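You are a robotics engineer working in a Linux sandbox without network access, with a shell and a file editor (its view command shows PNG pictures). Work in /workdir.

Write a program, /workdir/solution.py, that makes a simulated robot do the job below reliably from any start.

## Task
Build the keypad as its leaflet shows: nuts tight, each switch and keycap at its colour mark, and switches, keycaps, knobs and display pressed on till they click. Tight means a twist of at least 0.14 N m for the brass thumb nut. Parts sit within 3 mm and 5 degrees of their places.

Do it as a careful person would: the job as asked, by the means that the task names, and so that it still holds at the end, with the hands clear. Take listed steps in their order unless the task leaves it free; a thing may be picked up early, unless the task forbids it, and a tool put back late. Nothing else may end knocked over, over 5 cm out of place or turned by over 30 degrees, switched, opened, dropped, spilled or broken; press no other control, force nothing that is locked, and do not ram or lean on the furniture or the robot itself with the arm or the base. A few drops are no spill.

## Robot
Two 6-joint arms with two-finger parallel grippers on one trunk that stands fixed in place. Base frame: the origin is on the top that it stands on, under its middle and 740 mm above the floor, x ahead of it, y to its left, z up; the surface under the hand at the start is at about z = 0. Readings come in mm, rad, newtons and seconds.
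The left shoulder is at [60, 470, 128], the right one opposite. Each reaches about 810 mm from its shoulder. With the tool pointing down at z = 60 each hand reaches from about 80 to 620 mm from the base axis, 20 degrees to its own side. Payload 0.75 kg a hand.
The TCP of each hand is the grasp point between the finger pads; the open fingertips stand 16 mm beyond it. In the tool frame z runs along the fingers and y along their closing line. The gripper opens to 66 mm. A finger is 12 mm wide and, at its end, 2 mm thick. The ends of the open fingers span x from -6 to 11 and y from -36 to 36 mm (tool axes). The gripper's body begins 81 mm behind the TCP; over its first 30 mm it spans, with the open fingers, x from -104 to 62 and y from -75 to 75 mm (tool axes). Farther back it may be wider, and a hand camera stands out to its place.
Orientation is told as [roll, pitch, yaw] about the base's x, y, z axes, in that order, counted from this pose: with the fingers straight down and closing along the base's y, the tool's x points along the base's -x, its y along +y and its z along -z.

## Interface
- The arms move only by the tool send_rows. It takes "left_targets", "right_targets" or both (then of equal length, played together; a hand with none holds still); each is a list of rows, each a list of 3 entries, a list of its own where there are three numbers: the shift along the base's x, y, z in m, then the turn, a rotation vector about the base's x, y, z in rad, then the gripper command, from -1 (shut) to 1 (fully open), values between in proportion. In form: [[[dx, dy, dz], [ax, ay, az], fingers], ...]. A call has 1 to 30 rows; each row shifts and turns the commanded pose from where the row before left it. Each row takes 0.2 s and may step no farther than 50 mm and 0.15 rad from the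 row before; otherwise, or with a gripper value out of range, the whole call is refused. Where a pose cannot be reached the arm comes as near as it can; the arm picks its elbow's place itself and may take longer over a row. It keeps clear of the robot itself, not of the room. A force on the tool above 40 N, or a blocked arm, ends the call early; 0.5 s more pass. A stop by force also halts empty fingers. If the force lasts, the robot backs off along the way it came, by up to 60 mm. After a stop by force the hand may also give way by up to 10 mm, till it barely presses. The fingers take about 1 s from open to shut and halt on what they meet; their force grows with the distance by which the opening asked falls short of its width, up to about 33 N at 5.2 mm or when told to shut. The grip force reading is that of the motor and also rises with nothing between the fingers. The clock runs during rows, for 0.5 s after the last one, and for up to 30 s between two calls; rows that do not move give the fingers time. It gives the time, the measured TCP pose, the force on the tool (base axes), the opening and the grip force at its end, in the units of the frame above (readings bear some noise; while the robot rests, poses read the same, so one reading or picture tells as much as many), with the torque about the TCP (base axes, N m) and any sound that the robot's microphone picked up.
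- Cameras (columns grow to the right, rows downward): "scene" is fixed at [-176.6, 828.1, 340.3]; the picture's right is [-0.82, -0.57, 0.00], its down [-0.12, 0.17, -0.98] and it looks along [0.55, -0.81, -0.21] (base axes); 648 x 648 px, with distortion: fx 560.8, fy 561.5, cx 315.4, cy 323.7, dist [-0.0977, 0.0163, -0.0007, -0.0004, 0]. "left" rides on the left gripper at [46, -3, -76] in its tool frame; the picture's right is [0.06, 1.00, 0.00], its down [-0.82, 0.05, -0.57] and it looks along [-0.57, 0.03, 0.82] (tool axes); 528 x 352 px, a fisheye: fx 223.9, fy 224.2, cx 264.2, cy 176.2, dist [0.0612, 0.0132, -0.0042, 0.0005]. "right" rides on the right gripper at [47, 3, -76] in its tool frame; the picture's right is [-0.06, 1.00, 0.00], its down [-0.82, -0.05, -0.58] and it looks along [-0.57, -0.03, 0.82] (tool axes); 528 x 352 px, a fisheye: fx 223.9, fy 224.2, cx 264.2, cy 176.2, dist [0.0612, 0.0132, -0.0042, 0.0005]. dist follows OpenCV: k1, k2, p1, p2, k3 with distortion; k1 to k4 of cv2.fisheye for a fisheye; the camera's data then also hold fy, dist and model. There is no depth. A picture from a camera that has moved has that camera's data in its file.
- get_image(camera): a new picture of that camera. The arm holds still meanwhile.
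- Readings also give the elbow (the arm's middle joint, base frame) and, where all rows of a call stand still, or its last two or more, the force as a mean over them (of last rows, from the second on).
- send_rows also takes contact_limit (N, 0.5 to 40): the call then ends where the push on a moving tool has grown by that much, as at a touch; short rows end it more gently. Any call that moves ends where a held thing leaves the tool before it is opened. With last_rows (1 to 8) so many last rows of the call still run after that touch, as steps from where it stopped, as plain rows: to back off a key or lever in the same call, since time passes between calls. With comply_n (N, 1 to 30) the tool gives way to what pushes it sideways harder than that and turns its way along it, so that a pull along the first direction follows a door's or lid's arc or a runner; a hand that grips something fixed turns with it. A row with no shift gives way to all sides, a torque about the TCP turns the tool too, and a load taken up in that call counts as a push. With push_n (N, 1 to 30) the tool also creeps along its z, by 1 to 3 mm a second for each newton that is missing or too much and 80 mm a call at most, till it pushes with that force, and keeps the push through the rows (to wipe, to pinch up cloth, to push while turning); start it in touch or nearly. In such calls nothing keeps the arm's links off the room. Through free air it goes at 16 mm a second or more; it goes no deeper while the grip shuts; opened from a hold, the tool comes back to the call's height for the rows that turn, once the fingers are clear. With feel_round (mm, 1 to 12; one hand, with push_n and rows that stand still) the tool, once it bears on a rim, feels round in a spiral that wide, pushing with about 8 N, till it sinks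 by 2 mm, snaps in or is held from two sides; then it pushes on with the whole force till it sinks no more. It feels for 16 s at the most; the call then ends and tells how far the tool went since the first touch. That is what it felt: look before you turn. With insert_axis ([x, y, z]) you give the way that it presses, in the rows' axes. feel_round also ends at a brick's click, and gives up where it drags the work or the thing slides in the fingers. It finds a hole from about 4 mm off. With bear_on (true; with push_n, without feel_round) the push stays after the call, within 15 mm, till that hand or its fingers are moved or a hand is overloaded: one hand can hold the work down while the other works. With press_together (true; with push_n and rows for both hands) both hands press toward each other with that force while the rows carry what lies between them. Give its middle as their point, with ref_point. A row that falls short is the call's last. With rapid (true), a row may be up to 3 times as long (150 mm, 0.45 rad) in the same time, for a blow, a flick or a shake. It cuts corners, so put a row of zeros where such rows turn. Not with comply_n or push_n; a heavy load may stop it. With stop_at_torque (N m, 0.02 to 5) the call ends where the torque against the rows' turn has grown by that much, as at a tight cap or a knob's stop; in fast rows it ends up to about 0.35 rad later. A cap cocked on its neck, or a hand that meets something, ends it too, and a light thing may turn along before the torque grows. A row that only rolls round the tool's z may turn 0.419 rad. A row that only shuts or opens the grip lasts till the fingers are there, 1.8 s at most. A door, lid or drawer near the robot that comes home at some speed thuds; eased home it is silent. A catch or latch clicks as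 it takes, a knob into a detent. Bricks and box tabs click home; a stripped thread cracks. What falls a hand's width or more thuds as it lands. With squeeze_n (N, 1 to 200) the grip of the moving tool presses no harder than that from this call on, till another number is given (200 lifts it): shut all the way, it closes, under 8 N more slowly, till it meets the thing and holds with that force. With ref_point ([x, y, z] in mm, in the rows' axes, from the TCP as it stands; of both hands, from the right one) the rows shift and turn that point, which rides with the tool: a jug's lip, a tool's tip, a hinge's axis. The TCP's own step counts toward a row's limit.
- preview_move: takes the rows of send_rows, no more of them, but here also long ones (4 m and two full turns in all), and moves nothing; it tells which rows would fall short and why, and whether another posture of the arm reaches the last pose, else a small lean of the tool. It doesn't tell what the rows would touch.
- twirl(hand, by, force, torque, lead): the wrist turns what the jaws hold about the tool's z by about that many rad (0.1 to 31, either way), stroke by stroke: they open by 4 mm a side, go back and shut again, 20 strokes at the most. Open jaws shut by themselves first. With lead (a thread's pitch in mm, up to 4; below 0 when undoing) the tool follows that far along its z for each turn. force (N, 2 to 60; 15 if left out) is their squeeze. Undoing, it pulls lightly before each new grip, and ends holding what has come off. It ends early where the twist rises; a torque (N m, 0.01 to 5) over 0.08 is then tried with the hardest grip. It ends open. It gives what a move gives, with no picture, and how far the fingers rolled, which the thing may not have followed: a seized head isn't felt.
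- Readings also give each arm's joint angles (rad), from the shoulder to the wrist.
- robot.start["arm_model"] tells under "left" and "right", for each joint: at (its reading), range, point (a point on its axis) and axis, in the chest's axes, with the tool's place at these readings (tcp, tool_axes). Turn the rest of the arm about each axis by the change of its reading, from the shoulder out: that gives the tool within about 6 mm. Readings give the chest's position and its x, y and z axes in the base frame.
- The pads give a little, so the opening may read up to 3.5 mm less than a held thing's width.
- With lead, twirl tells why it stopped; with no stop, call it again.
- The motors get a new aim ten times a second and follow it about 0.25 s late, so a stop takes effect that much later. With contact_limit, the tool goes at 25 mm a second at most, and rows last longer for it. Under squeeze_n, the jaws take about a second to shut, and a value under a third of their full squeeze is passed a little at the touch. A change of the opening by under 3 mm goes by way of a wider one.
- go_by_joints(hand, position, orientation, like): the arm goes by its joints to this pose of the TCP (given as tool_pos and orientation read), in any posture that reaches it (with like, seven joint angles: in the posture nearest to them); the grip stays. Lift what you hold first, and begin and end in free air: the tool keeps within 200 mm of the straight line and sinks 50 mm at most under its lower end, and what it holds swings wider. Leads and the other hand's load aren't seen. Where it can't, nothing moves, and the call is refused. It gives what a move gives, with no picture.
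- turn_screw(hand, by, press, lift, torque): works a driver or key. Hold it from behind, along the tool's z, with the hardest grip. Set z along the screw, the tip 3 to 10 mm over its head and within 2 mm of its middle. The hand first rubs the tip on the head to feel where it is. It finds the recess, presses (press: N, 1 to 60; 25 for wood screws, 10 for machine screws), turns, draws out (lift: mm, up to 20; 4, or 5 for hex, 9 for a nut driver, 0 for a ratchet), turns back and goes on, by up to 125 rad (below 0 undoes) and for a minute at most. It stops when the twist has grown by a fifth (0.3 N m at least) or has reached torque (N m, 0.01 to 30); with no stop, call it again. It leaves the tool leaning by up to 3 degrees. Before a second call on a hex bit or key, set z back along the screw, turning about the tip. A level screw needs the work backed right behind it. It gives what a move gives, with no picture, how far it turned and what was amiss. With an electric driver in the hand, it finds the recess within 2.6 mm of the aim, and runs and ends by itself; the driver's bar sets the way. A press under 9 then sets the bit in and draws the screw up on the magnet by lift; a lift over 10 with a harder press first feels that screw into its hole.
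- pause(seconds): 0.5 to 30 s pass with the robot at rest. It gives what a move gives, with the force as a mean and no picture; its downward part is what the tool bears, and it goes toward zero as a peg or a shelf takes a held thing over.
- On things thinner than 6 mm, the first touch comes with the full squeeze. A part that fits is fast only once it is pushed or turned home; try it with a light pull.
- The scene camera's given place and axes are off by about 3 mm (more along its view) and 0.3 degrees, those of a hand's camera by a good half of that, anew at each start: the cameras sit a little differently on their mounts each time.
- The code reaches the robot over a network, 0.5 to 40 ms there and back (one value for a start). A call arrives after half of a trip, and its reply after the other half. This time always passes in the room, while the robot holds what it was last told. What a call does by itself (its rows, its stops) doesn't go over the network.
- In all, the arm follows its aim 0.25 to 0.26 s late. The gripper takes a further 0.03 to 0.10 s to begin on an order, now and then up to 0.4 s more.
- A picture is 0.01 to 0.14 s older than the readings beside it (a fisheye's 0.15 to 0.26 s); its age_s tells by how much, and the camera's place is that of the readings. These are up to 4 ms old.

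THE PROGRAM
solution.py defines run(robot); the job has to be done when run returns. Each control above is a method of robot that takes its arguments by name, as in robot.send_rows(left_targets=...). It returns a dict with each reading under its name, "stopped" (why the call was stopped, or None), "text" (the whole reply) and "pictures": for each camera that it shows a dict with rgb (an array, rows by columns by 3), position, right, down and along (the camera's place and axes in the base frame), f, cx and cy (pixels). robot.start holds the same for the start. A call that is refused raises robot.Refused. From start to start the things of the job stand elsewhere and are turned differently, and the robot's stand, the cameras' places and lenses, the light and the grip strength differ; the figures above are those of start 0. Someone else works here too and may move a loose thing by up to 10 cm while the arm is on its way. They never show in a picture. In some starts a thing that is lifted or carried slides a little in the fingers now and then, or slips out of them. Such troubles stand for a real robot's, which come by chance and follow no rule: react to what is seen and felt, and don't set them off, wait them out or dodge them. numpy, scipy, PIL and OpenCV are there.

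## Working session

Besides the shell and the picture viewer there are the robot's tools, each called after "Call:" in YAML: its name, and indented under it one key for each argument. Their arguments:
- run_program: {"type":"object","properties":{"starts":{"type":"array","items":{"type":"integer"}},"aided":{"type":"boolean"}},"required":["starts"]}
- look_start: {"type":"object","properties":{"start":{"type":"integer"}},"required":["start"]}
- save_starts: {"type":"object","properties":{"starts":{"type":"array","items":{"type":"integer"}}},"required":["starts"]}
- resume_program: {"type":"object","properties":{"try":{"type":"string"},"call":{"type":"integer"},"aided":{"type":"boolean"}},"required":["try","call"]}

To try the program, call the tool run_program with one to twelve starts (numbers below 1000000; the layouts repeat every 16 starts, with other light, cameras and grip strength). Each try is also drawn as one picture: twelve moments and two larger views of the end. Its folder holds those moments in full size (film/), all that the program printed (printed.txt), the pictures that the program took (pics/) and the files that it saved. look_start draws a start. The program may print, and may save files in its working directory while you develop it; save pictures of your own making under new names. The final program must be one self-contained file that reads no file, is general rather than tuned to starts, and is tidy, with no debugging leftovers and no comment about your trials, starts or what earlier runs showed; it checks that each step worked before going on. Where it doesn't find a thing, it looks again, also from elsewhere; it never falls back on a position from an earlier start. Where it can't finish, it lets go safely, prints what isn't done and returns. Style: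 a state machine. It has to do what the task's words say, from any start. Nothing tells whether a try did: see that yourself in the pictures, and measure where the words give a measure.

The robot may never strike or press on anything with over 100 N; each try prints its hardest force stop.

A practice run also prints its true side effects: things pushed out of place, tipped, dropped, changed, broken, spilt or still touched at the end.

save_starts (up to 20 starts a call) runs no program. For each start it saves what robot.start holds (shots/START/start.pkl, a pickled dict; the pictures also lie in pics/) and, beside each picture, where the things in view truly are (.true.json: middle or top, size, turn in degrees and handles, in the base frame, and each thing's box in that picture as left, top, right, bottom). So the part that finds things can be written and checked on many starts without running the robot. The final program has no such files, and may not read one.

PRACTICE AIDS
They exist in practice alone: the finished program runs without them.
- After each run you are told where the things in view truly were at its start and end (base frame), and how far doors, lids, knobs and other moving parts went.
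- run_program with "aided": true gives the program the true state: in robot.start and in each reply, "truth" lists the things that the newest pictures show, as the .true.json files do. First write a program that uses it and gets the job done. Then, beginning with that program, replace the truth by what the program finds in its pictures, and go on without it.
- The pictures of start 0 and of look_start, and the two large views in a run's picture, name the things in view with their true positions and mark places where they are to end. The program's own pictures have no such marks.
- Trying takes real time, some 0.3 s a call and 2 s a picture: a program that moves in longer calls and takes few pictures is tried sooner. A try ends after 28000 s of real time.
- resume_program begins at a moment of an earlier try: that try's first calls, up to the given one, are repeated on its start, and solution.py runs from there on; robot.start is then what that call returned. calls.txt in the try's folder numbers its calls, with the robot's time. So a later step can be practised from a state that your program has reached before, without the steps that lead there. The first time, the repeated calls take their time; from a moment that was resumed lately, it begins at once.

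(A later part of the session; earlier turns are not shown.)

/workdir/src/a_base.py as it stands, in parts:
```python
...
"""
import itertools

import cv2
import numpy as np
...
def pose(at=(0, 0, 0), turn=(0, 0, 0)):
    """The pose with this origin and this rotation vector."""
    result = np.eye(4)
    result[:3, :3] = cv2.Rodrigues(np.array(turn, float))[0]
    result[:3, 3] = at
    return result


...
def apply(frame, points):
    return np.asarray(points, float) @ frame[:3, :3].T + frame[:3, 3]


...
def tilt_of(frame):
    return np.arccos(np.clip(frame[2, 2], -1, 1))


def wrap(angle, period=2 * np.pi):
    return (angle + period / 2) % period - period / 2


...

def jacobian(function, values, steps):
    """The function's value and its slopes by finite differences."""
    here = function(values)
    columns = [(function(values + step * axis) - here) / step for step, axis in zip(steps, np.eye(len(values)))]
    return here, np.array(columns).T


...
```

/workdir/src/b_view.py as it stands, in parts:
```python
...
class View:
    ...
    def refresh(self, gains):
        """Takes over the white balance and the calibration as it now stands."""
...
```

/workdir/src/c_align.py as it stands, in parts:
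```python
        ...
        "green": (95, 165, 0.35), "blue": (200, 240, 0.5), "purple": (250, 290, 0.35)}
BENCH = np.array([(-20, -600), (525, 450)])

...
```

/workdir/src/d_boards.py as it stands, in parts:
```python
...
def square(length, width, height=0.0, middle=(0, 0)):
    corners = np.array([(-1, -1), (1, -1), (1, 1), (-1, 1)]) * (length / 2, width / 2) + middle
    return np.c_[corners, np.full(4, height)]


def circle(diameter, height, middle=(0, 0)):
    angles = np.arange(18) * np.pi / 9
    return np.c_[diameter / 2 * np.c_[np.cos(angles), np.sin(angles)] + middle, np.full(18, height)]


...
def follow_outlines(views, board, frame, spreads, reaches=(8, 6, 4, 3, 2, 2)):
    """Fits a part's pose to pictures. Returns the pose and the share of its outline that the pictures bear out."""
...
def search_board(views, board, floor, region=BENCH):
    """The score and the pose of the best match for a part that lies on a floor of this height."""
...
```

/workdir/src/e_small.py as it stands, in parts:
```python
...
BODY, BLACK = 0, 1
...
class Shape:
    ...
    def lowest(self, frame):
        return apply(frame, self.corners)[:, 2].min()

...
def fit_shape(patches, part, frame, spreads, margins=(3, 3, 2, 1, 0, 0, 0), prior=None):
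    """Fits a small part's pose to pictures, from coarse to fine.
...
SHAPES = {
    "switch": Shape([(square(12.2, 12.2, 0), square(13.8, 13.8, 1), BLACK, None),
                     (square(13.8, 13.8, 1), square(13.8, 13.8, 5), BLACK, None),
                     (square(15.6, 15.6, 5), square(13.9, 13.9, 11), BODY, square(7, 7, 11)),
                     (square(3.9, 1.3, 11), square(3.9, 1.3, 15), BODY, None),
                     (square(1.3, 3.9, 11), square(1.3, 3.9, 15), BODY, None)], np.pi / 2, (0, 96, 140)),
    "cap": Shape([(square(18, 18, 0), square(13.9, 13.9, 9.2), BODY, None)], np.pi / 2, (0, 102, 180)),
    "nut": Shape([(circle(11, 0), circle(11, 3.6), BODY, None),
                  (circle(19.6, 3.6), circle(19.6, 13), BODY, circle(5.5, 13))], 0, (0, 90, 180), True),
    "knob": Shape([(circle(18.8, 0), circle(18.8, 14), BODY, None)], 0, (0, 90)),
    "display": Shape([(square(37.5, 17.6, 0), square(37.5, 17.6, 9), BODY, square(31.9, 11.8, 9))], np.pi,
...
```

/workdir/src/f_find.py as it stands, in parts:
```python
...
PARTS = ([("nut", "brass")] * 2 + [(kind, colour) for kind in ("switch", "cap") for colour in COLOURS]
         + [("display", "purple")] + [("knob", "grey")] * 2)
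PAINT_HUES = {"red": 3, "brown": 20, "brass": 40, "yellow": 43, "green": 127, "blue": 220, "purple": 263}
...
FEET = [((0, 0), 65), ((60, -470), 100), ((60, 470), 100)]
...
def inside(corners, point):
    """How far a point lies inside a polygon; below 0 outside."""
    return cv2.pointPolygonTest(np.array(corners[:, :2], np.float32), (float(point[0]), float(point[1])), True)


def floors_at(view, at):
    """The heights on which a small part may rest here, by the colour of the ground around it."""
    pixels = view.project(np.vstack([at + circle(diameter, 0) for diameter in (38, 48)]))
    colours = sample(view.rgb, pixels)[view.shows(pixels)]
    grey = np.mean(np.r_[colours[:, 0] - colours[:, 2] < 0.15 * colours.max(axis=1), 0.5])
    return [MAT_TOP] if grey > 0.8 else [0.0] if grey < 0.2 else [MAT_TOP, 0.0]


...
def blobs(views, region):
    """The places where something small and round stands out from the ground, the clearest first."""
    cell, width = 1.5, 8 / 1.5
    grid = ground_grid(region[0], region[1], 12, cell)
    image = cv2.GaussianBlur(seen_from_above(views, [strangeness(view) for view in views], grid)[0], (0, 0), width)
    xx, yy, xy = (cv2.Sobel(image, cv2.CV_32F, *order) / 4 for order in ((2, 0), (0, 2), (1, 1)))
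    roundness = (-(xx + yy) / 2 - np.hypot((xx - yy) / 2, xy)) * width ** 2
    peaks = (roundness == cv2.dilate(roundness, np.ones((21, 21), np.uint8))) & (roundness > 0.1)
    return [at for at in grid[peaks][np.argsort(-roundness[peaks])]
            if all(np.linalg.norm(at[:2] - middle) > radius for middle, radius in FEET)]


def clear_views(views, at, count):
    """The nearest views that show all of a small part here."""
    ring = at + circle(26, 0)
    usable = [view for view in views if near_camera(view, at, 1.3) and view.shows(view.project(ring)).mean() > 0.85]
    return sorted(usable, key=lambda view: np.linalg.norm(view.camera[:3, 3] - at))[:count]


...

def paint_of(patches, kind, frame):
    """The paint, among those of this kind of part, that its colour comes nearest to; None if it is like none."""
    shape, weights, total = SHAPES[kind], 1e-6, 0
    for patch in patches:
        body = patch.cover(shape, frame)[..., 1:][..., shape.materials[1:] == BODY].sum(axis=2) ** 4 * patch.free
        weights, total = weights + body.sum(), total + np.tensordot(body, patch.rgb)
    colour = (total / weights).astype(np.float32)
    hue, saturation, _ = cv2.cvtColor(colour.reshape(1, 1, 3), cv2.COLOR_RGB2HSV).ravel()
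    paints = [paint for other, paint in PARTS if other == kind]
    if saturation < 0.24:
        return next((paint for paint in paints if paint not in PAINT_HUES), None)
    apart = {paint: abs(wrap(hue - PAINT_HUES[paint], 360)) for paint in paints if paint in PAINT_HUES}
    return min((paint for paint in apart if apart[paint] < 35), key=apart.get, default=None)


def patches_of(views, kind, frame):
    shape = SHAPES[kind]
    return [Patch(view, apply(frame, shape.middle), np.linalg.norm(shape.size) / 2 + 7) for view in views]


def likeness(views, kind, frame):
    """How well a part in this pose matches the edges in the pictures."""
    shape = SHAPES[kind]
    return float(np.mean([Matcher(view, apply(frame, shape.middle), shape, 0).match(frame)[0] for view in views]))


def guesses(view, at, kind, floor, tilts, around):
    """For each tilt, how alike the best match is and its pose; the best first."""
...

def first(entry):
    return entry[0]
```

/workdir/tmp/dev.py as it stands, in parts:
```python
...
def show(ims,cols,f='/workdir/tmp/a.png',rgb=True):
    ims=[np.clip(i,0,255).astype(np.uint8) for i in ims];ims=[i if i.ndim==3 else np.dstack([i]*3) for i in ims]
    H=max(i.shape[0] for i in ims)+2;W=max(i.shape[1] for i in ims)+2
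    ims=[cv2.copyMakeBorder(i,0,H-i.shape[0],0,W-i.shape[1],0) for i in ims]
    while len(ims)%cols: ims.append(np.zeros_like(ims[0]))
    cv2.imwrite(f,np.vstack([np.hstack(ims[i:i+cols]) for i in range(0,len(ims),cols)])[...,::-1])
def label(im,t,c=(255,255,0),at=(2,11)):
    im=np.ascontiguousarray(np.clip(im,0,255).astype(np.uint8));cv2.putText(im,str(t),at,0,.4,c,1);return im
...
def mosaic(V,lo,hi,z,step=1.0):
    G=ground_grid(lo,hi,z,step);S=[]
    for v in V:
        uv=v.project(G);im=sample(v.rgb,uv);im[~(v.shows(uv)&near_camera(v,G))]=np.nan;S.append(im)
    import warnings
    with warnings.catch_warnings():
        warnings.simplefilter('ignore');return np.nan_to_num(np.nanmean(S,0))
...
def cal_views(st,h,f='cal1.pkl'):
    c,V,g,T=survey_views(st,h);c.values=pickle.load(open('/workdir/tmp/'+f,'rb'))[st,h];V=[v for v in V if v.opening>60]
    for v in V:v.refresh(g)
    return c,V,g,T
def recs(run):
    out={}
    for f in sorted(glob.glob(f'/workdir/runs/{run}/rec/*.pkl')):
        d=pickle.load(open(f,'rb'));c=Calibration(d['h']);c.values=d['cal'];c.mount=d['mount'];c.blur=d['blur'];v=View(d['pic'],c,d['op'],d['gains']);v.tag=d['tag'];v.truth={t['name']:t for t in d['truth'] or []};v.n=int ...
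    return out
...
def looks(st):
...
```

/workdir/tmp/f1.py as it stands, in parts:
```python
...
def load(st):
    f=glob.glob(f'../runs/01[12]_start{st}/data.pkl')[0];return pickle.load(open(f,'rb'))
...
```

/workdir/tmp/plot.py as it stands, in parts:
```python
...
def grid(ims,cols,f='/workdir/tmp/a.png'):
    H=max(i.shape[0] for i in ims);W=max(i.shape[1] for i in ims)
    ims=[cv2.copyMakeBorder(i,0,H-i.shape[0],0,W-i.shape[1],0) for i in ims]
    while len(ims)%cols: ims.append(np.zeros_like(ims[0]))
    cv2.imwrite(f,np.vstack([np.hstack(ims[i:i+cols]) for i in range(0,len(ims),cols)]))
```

View /workdir/tmp/a.png

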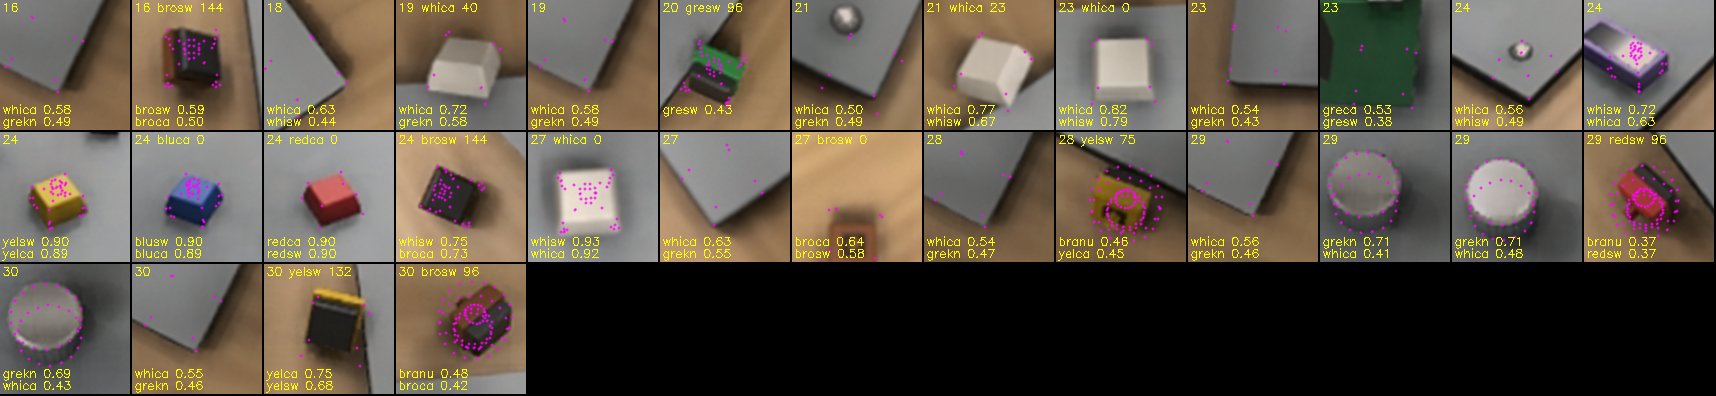

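```bash
cd /workdir; python3 - <<'E'
s=open('src/f_find.py').read()
a=s.index('def paint_of');b=s.index('def patches_of')
s=s[:a]+'''def paint_of(patches, kind, frame):
    """The paint, among those of this kind of part, that its colour comes nearest to; None if it is like none."""
    shape, totals = SHAPES[kind], np.full((2, 4), 1e-6)
    for patch in patches:
        cover = patch.cover(shape, frame)[..., 1:]
        for material in (BODY, BLACK):
            weights = cover[..., shape.materials[1:] == material].sum(axis=2) ** 4 * patch.free
            totals[material] += np.r_[np.tensordot(weights, patch.rgb), weights.sum()]
    body, black = (totals[:, :3] / totals[:, 3:]).astype(np.float32)
    if body.max() < 45 or kind == "switch" and black.max() > 0.8 * body.max():
        return None
    hue, saturation, _ = cv2.cvtColor(body.reshape(1, 1, 3), cv2.COLOR_RGB2HSV).ravel()
    paints = [paint for other, paint in PARTS if other == kind]
    if saturation < (0.1 if shape.mirrors else 0.24):
        return next((paint for paint in paints if paint not in PAINT_HUES), None)
    apart = {paint: abs(wrap(hue - PAINT_HUES[paint], 360)) for paint in paints if paint in PAINT_HUES}
    return min((paint for paint in apart if apart[paint] < 35), key=apart.get, default=None)


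'''+s[b:]
s=s[:s.index('def first(')]+'''def upright_parts(view, at, around):
    """For each part that may stand here: how alike it is, and its pose."""
    fits, floor = {}, np.mean(floors_at(view, at))
    for kind, shape in SHAPES.items():
        score, frame = guesses(view, at, kind, floor, (0,), around + 6 * (kind == "display"))[0]
        paint = score > 0.3 and paint_of(patches_of([view], kind, frame), kind, frame)
        if paint:
            fits[kind, paint] = score + 0.1 * (kind == "knob"), frame
    return fits


def lying_parts(views, at, kind):
    """The same for one kind of part in any way that it can lie or lean, from two pictures."""
    fits, floor = {}, np.mean(floors_at(views[0], at))
    seeds = [seed for view in views for seed in guesses(view, at, kind, floor, SHAPES[kind].rests, 12)[:3]]
    for _, frame in seeds:
        patches = patches_of(views, kind, frame)
        paint = paint_of(patches, kind, frame)
        if paint:
            spreads = (4, 4, 4, 0.25, 0.25, 0.25 * bool(SHAPES[kind].period or tilt_of(frame)))
            frame = fit_shape(patches, (kind, paint), frame, spreads, (2, 2, 1, 1, 0, 0))
            part, fit = (kind, paint_of(patches, kind, frame)), (likeness(views, kind, frame) + 0.1 * (kind == "knob"), frame)
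            fits[part] = max(fit, fits.get(part, fit), key=first)
    return fits
'''
open('src/f_find.py','w').write(s)
s=open('src/a_base.py').read()
s=s.replace('''def jacobian(''','''def first(entry):
    return entry[0]


def jacobian(''').replace('import itertools\n\n','')
open('src/a_base.py','w').write(s)
s=open('src/e_small.py').read()
s=s.replace("(0, 96, 140))","(0, 30, 70, 96, 120, 144))").replace("(0, 102, 180))","(0, 20, 40, 102, 180))").replace("0, (0, 90, 180), True)","0, (0, 25, 110, 180), True)").replace("14), BODY, None)], 0, (0, 90))","14), BODY, None)], 0, (0, 25, 90))").replace("(0, 90, 180), True),\n}","(0, 25, 90, 180), True),\n}")
open('src/e_small.py','w').write(s)
E
cat > tmp/u6.py <<'E'
exec(open('/workdir/tmp/dev.py').read())
ims=[]
for st in map(int,sys.argv[1:]):
    for at,vs,t in looks(st):
        if len(vs)<2 or len(clear_views(vs,at,2))<2: continue
        U=upright_parts(vs[0],at,14);best=max(U,key=lambda p:U[p][0],default=None);fl=floors_at(vs[0],at)
        if best and U[best][0]>.8 and len(fl)==1: continue
        kinds=[('nut' if 'nut' in t['name'] else 'switch' if 'switch' in t['name'] else 'cap')] if t else [best[0]] if best and U[best][0]>.8 else ['switch','cap','knob']
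        t0=time.time();L={}
        for k in kinds: L.update(lying_parts(vs,at,k))
        if not L: print(st,at,'nothing',t and t['name']);continue
        p=max(L,key=lambda p:L[p][0]);s,f=L[p]
        if not t and s<.6: continue
        print(st,at[:2].round(),t and (t['name'],t['tilt']),'up',best,'%.2f'%(U[best][0] if best else 0),'->',p,'%.2f'%s,'tilt %.0f'%np.degrees(tilt_of(f)),'low %.1f'%SHAPES[p[0]].lowest(f),'%.1fs'%(time.time()-t0))
E
(python3 tmp/u6.py 16 17 18 19 20 21 > tmp/o1.txt 2>&1 &  python3 tmp/u6.py 23 24 27 28 29 30 > tmp/o2.txt 2>&1; wait); cat tmp/o1.txt tmp/o2.txt
```

```text
16 [421.  -97.5  12. ] nothing None
16 [418.  -73.5  12. ] nothing None
16 [ 217. -272.] ('white key switch', 0) up ('switch', 'white') 0.78 -> ('switch', 'white') 0.74 tilt 1 low 7.2 4.3s
16 [ 163. -150.] ('brown key switch', 144) up ('cap', 'brown') 0.50 -> ('switch', 'brown') 0.81 tilt 141 low 1.8 3.1s
17 [ 222. -272.] ('white key switch', 0) up ('switch', 'white') 0.80 -> ('switch', 'white') 0.83 tilt 1 low 9.0 3.8s
18 [ 220. -428.] None up ('cap', 'white') 0.63 -> ('knob', 'grey') 0.74 tilt 84 low -1.9 8.0s
18 [ 193. -198.] ('yellow key switch', 0) up ('switch', 'yellow') 0.88 -> ('switch', 'yellow') 0.91 tilt 2 low 3.2 4.2s
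19 [ 452. -430.] None up ('display', 'purple') 0.87 -> ('display', 'purple') 1.02 tilt 18 low -1.0 4.4s
19 [ 478. -418.] None up ('display', 'purple') 0.88 -> ('display', 'purple') 1.03 tilt 18 low -0.1 3.2s
19 [ 289. -420.] ('white keycap', 40) up ('cap', 'white') 0.72 -> ('cap', 'white') 0.82 tilt 43 low 1.9 2.3s
19 [ 186. -334.] ('green key switch', 0) up ('switch', 'green') 0.91 -> ('switch', 'green') 0.99 tilt 1 low 4.3 4.8s
19 [ 218. -240.] ('white key switch', 0) up ('switch', 'white') 0.78 -> ('switch', 'white') 0.76 tilt 2 low 6.3 5.2s
20 [ 182. -352.] ('green key switch', 96) up None 0.00 -> ('switch', 'green') 0.75 tilt 94 low 0.6 2.3s
20 [ 202. -198.] ('yellow key switch', 0) up ('switch', 'yellow') 1.02 -> ('switch', 'yellow') 0.90 tilt 2 low 10.0 2.9s
20 [ 181. -232.] ('white key switch', 0) up ('switch', 'white') 0.83 -> ('switch', 'white') 0.92 tilt 3 low -2.6 5.0s
21 [ 360. -435.] None up ('display', 'purple') 0.83 -> ('display', 'purple') 0.97 tilt 18 low -3.0 5.0s
21 [ 424. -406.] None up ('knob', 'grey') 0.59 -> ('knob', 'grey') 0.71 tilt 86 low -0.9 7.7s
21 [ 283. -426.] ('white keycap', 23) up ('cap', 'white') 0.77 -> ('cap', 'white') 0.82 tilt 30 low 1.4 3.1s
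21 [ 175. -262.] ('white key switch', 0) up ('switch', 'white') 0.78 -> ('switch', 'white') 0.84 tilt 1 low 6.9 4.0s
23 [ 234. -414.] ('blue key switch', 0) up ('switch', 'blue') 0.97 -> ('switch', 'blue') 0.93 tilt 0 low 5.3 4.2s
23 [ 214. -165.] ('yellow key switch', 0) up ('switch', 'yellow') 0.99 -> ('switch', 'yellow') 0.99 tilt 1 low 7.0 4.3s
27 [ 448. -414.] None up ('display', 'purple') 0.89 -> ('display', 'purple') 1.05 tilt 6 low 5.1 3.9s
27 [ 216. -417.] None up ('knob', 'grey') 0.65 -> ('knob', 'grey') 0.73 tilt 85 low -1.1 9.0s
27 [112.  -58.5  12. ] nothing brown key switch
28 [ 410.5 -436.5   12. ] nothing None
28 [ 229. -423.] ('blue key switch', 0) up ('switch', 'blue') 0.99 -> ('switch', 'blue') 0.92 tilt 5 low 7.1 4.1s
28 [ 199. -252.] ('white key switch', 0) up ('switch', 'white') 0.79 -> ('switch', 'white') 0.84 tilt 2 low 8.6 4.0s
28 [ 174. -177.] ('yellow key switch', 75) up ('nut', 'brass') 0.46 -> ('switch', 'yellow') 0.78 tilt 75 low 0.2 3.2s
29 [ 476.5 -303.    12. ] nothing None
29 [ 240. -250.] ('white key switch', 0) up ('switch', 'white') 0.77 -> ('switch', 'white') 0.72 tilt 1 low 9.6 4.8s
29 [ 178. -304.] ('red key switch', 96) up ('nut', 'brass') 0.37 -> ('switch', 'red') 0.76 tilt 96 low -0.9 3.8s
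29 [ 193. -180.] ('yellow key switch', 0) up ('switch', 'yellow') 0.87 -> ('switch', 'yellow') 0.95 tilt 1 low 5.7 3.4s
30 [ 331. -381.] ('white keycap', 0) up ('cap', 'white') 0.74 -> ('cap', 'white') 0.79 tilt 6 low 8.6 3.3s
30 [ 380. -363.] None up ('knob', 'grey') 0.79 -> ('knob', 'grey') 0.80 tilt 3 low 7.6 7.3s
30 [ 410.5 -232.5   12. ] nothing None
30 [ 413.5 -208.5   12. ] nothing None
30 [ 218. -249.] ('white key switch', 0) up ('switch', 'white') 0.71 -> ('switch', 'white') 0.69 tilt 3 low 8.4 2.7s
30 [ 170. -216.] ('yellow key switch', 132) up ('cap', 'yellow') 0.75 -> ('switch', 'yellow') 0.87 tilt 130 low 2.8 3.1s
30 [ 168. -158.] ('brown key switch', 96) up ('nut', 'brass') 0.48 -> ('switch', 'brown') 0.79 tilt 94 low 1.2 3.0s
```

```bash
cd /workdir; python3 - <<'E'
s=open('src/f_find.py').read()
s=s.replace('''    """The places where something small and round stands out from the ground, the clearest first."""''','''    """The places where something small and round stands out from the ground, and how clearly."""''')
s=s.replace('''    return [at for at in grid[peaks][np.argsort(-roundness[peaks])]
            if all(np.linalg.norm(at[:2] - middle) > radius for middle, radius in FEET)]''','''    return [(at, clearness) for at, clearness in zip(grid[peaks], roundness[peaks])
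            if all(np.linalg.norm(at[:2] - middle) > radius + 12 for middle, radius in FEET)]''')
a=s.index('def upright_parts');b=s.index('def lying_parts')
s=s[:a]+'''def upright_parts(view, at, around):
    """For each part that may stand here: how alike it is, and its pose."""
    fits, floor = {}, np.mean(floors_at(view, at))
    for kind, shape in SHAPES.items():
        score, frame = guesses(view, at, kind, floor, (0,), around + 6 * (kind == "display"))[0]
        patches = patches_of([view], kind, frame)
        paint = score > 0.4 and paint_of(patches, kind, frame)
        if paint:
            frame = fit_shape(patches, (kind, paint), frame, (2, 2, 0, 0, 0, 0.15 * bool(shape.period)), (1, 0))
            fits[kind, paint] = max(score, likeness([view], kind, frame)) + 0.1 * (paint in ("grey", "white")), frame
    return fits


'''+s[b:]
s=s.replace('''            part, fit = (kind, paint_of(patches, kind, frame)), (likeness(views, kind, frame) + 0.1 * (kind == "knob"), frame)
''','''            pale = paint in ("grey", "white") and tilt_of(frame) < 1
            part, fit = (kind, paint_of(patches, kind, frame)), (likeness(views, kind, frame) + 0.1 * pale, frame)
''')
s+='''

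class Sighting:
    """Something small that stands out from the ground, with the parts that it is like."""

    def __init__(self, at, clearness, fits):
        self.at, self.clearness, self.fits = at, clearness, fits
        self.ruled_out = set()

    def rating(self, part):
        """How likely this is the part. What is like no part may still be one that lies on its side."""
        own = self.fits.get(part, (0,))[0]
        rival = max([score for other, (score, _) in self.fits.items() if other != part], default=0)
        same_paint = any(paint == part[1] for _, paint in self.fits)
        odd = 0.3 * min(self.clearness, 0.6) + 0.2 * same_paint + 0.2
        return max(own, odd) - 2 * max(rival - max(own, 0.75), 0)


def find_sightings(views, footprints, region=BENCH):
    """The small things that lie outside the footprints of the large ones."""
    sightings = []
    for at, clearness in blobs(views, region):
        if all(inside(ring, at) < -6 for ring in footprints) and clear_views(views, at, 1):
            options = [upright_parts(view, at, 8) for view in clear_views(views, at, 2)]
            fits = max(options, key=lambda option: max(map(first, option.values()), default=0))
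            sightings.append(Sighting(at, clearness, fits))
    return sightings
'''
open('src/f_find.py','w').write(s)
s=open('src/c_align.py').read()
s=s.replace("BENCH = np.array([(-20, -600), (525, 450)])","BENCH = np.array([(10, -580), (525, 450)])")
open('src/c_align.py','w').write(s)
E
cat >> tmp/dev.py <<'E'
def run_survey(run,h='right'):
    V=[v for v in recs(run).values() if v.tag=='survey' and v.calibration.side==h];d=pickle.load(open(f'/workdir/runs/{run}/cal_{h}.pkl','rb'));T={}
    for v in V:
        c=v.calibration;c.values,c.mount,c.blur=d['cal'],d['mount'],d['blur'];v.refresh(d['gains']);T.update(v.truth)
    return V,T
E
cat > tmp/u2.py <<'E'
exec(open('/workdir/tmp/dev.py').read())
LEVEL=[5,5,2,.003,.003,.05]
for st in map(int,sys.argv[1:]):
    if st<16: c,V,g,T=cal_views(st,'right')
    else: V,T=run_survey(f'025_start{st}')
    sc,F=search_board(V,CASE,8,np.array([(60,-250),(560,250)]));F,q=follow_outlines(V,CASE,F,LEVEL);t1=time.time()
    S=find_sightings(V,[apply(F,square(244,70))],np.array([(10,-580),(500,-10)]));t2=time.time()
    out=[]
    for part in dict.fromkeys(PARTS):
        R=sorted(S,key=lambda s:-s.rating(part));k=PARTS.count(part)
        name={'switch':'%s key switch','cap':'%s keycap'}.get(part[0]);tt=T.get(name%part[1]) if name else None
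        rank=[i for i,s in enumerate(R) if np.linalg.norm(s.at[:2]-tt['centre'][:2])<26] if tt else [0]
        if not rank or rank[0]>0 or R[k-1].rating(part)<.7 or R[k-1].rating(part)-R[k].rating(part)<.05 and part[0]!='display': out.append('%s %s rank%s '%(*part,rank[:1])+' '.join('%.2f@%d,%d'%(s.rating(part),*s.at[:2]) for s in R[:k+1])+(' tilt%d'%tt['tilt'] if tt and tt['tilt'] else ''))
    print(st,'n',len(S),'%.0fs'%(t2-t1),' | '.join(out))
    pickle.dump((F,[(s.at,s.clearness,s.fits) for s in S]),open(f'/workdir/tmp/S{st}.pkl','wb'))
E
(python3 tmp/u2.py 0 1 2 3 4 5 6 7 16 17 19 20 > tmp/o1.txt 2>&1 &  python3 tmp/u2.py 8 9 10 11 12 13 14 15 27 28 29 30 > tmp/o2.txt 2>&1; wait); cat tmp/o1.txt tmp/o2.txt
```

```text
0 n 25 13s switch brown rank[0] 0.58@164,-149 0.28@469,-415 tilt144
1 n 26 14s 
2 n 20 12s 
3 n 25 13s 
4 n 22 12s switch green rank[0] 0.56@182,-352 0.28@475,-431 tilt96
5 n 28 14s 
6 n 24 12s 
7 n 24 12s nut brass rank[0] 1.11@377,-218 0.54@118,-47 0.35@335,-341
16 n 23 13s switch brown rank[0] 0.54@163,-151 0.28@466,-415 tilt144
17 n 24 13s 
19 n 24 13s 
20 n 24 13s switch green rank[1] 0.78@292,-146 0.54@181,-352 tilt96
8 n 22 13s 
9 n 25 14s 
10 n 22 13s knob grey rank[0] 0.97@479,-257 0.54@461,-302 0.29@463,-413
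11 n 24 12s 
12 n 23 12s switch yellow rank[0] 0.58@173,-178 0.44@397,-152 tilt75
13 n 22 11s switch red rank[0] 0.38@179,-302 0.28@481,-416 tilt96 | knob grey rank[0] 1.14@365,-131 1.02@392,-338 1.01@419,-242
14 n 22 12s switch brown rank[0] 0.51@169,-158 0.37@172,-215 tilt96 | switch yellow rank[0] 0.70@172,-215 0.31@169,-158 tilt132
15 n 25 11s knob grey rank[0] 0.96@409,-328 0.32@475,-421 0.24@32,-89
27 n 21 12s switch green rank[] 0.29@151,-398 0.29@215,-418 | switch yellow rank[] 0.29@151,-398 0.29@215,-418
28 n 23 12s switch yellow rank[0] 0.57@173,-178 0.37@397,-152 tilt75
29 n 26 14s nut brass rank[0] 1.07@374,-218 0.58@178,-304 0.34@337,-305 | switch red rank[0] 0.38@178,-304 0.29@199,-418 tilt96 | knob grey rank[0] 1.10@365,-131 1.00@392,-338 0.96@419,-242
30 n 24 13s switch brown rank[1] 0.38@170,-215 0.32@167,-158 tilt96 | switch yellow rank[0] 0.62@170,-215 0.32@167,-158 tilt132
```

```bash
cd /workdir; cat > tmp/u1.py <<'E'
exec(open('/workdir/tmp/dev.py').read())
ims=[]
for st in map(int,sys.argv[1:]):
    c,V,g,T=cal_views(st,'right')
    lo,hi=(200,-480),(525,-60)
    M=np.clip(mosaic(V,lo,hi,18,.8),0,255).astype(np.uint8)[::-1,::-1].copy()
    for b,s,f in pickle.load(open(f'tmp/S{st}.pkl','rb'))[1]:
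        p=(int((hi[1]-b[1])/.8),int((hi[0]-b[0])/.8));cv2.circle(M,p,18,(255,0,255),1);cv2.putText(M,'%d'%(s*100),(p[0]+15,p[1]-9),0,.35,(0,0,0),1)
    ims.append(label(M,f'{st}'))
show(ims,3)
E
python3 tmp/u1.py 10 15 7
```

```text
(no output)
```

View /workdir/tmp/a.png

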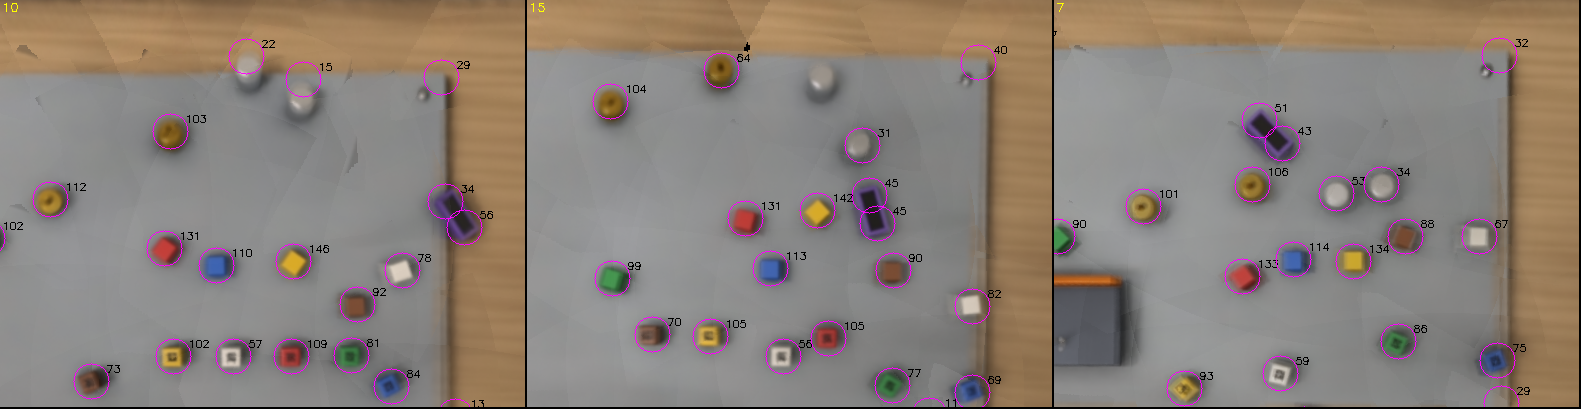

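```bash
cd /workdir; ls; ls src tmp runs; wc src/*
```

```text
pics
runs
shots
solution.py
src
start0
tmp
runs:
002_start1
003_start2
004_start2
004_start3
004_start4
005_start14
005_start2
006_start18
006_start2
007_start0
008_start0
009_start0
010_start0
010_start3
011_start0
011_start1
011_start3
011_start4
011_start5
011_start6
011_start7
011_start8
012_start10
012_start11
012_start12
012_start13
012_start14
012_start15
012_start2
012_start9
013_start0
013_start4
014_start2
014_start8
015_start2
016_start2
017_start2
017_start8
018_start2
018_start7
019_start2
019_start3
020_start5
021_start10
021_start5
022_start2
022_start4
023_start2
023_start4
024_start2
024_start4
025_start16
025_start17
025_start18
025_start19
025_start20
025_start21
025_start23
025_start24
025_start27
025_start28
025_start29
025_start30

src:
a_base.py
b_view.py
c_align.py
d_boards.py
e_small.py
f_find.py
m_arm.py
n_survey.py

tmp:
F.pkl
S0.pkl
S1.pkl
S10.pkl
S11.pkl
S12.pkl
S13.pkl
S14.pkl
S15.pkl
S16.pkl
S17.pkl
S19.pkl
S2.pkl
S20.pkl
S27.pkl
S28.pkl
S29.pkl
S3.pkl
S30.pkl
S4.pkl
S5.pkl
S6.pkl
S7.pkl
S8.pkl
S9.pkl
__pycache__
a.png
base.py
cal1.pkl
cam.py
dev.py
exp.py
f0.py
f1.py
f2.py
f3.py
f_find_old.txt
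fing.pkl
harness.py
id0.pkl
id14.pkl
k1.py
kin.py
lay_a.png
lay_b.png
mont.py
mounts.pkl
o1.py
o1.txt
o2.txt
plot.py
poses14.pkl
poses2.pkl
poses6_18.pkl
poses6_2.pkl
sheet.py
sheet0.png
sheet1.png
sheet2.png
sheet3.png
t1.py
t10.py
t11.py
t12.py
t13.py
t14.py
t15.py
t16.py
t17.py
t18.py
t19.py
t2.py
t3.py
t4.py
t5.py
t6.py
t7.py
t8.py
t9.py
u1.py
u2.py
u3.py
u4.py
u4_16.pkl
u4_23.pkl
u5.py
u6.py
v0.py
v1.py
  155   747  5712 src/a_base.py
  158   991  8315 src/b_view.py
   84   508  4607 src/c_align.py
  197  1326 10675 src/d_boards.py
  207  1358 11356 src/e_small.py
  191  1350 10392 src/f_find.py
  217  1299 10539 src/m_arm.py
   47   326  2352 src/n_survey.py
 1256  7905 63948 total
```

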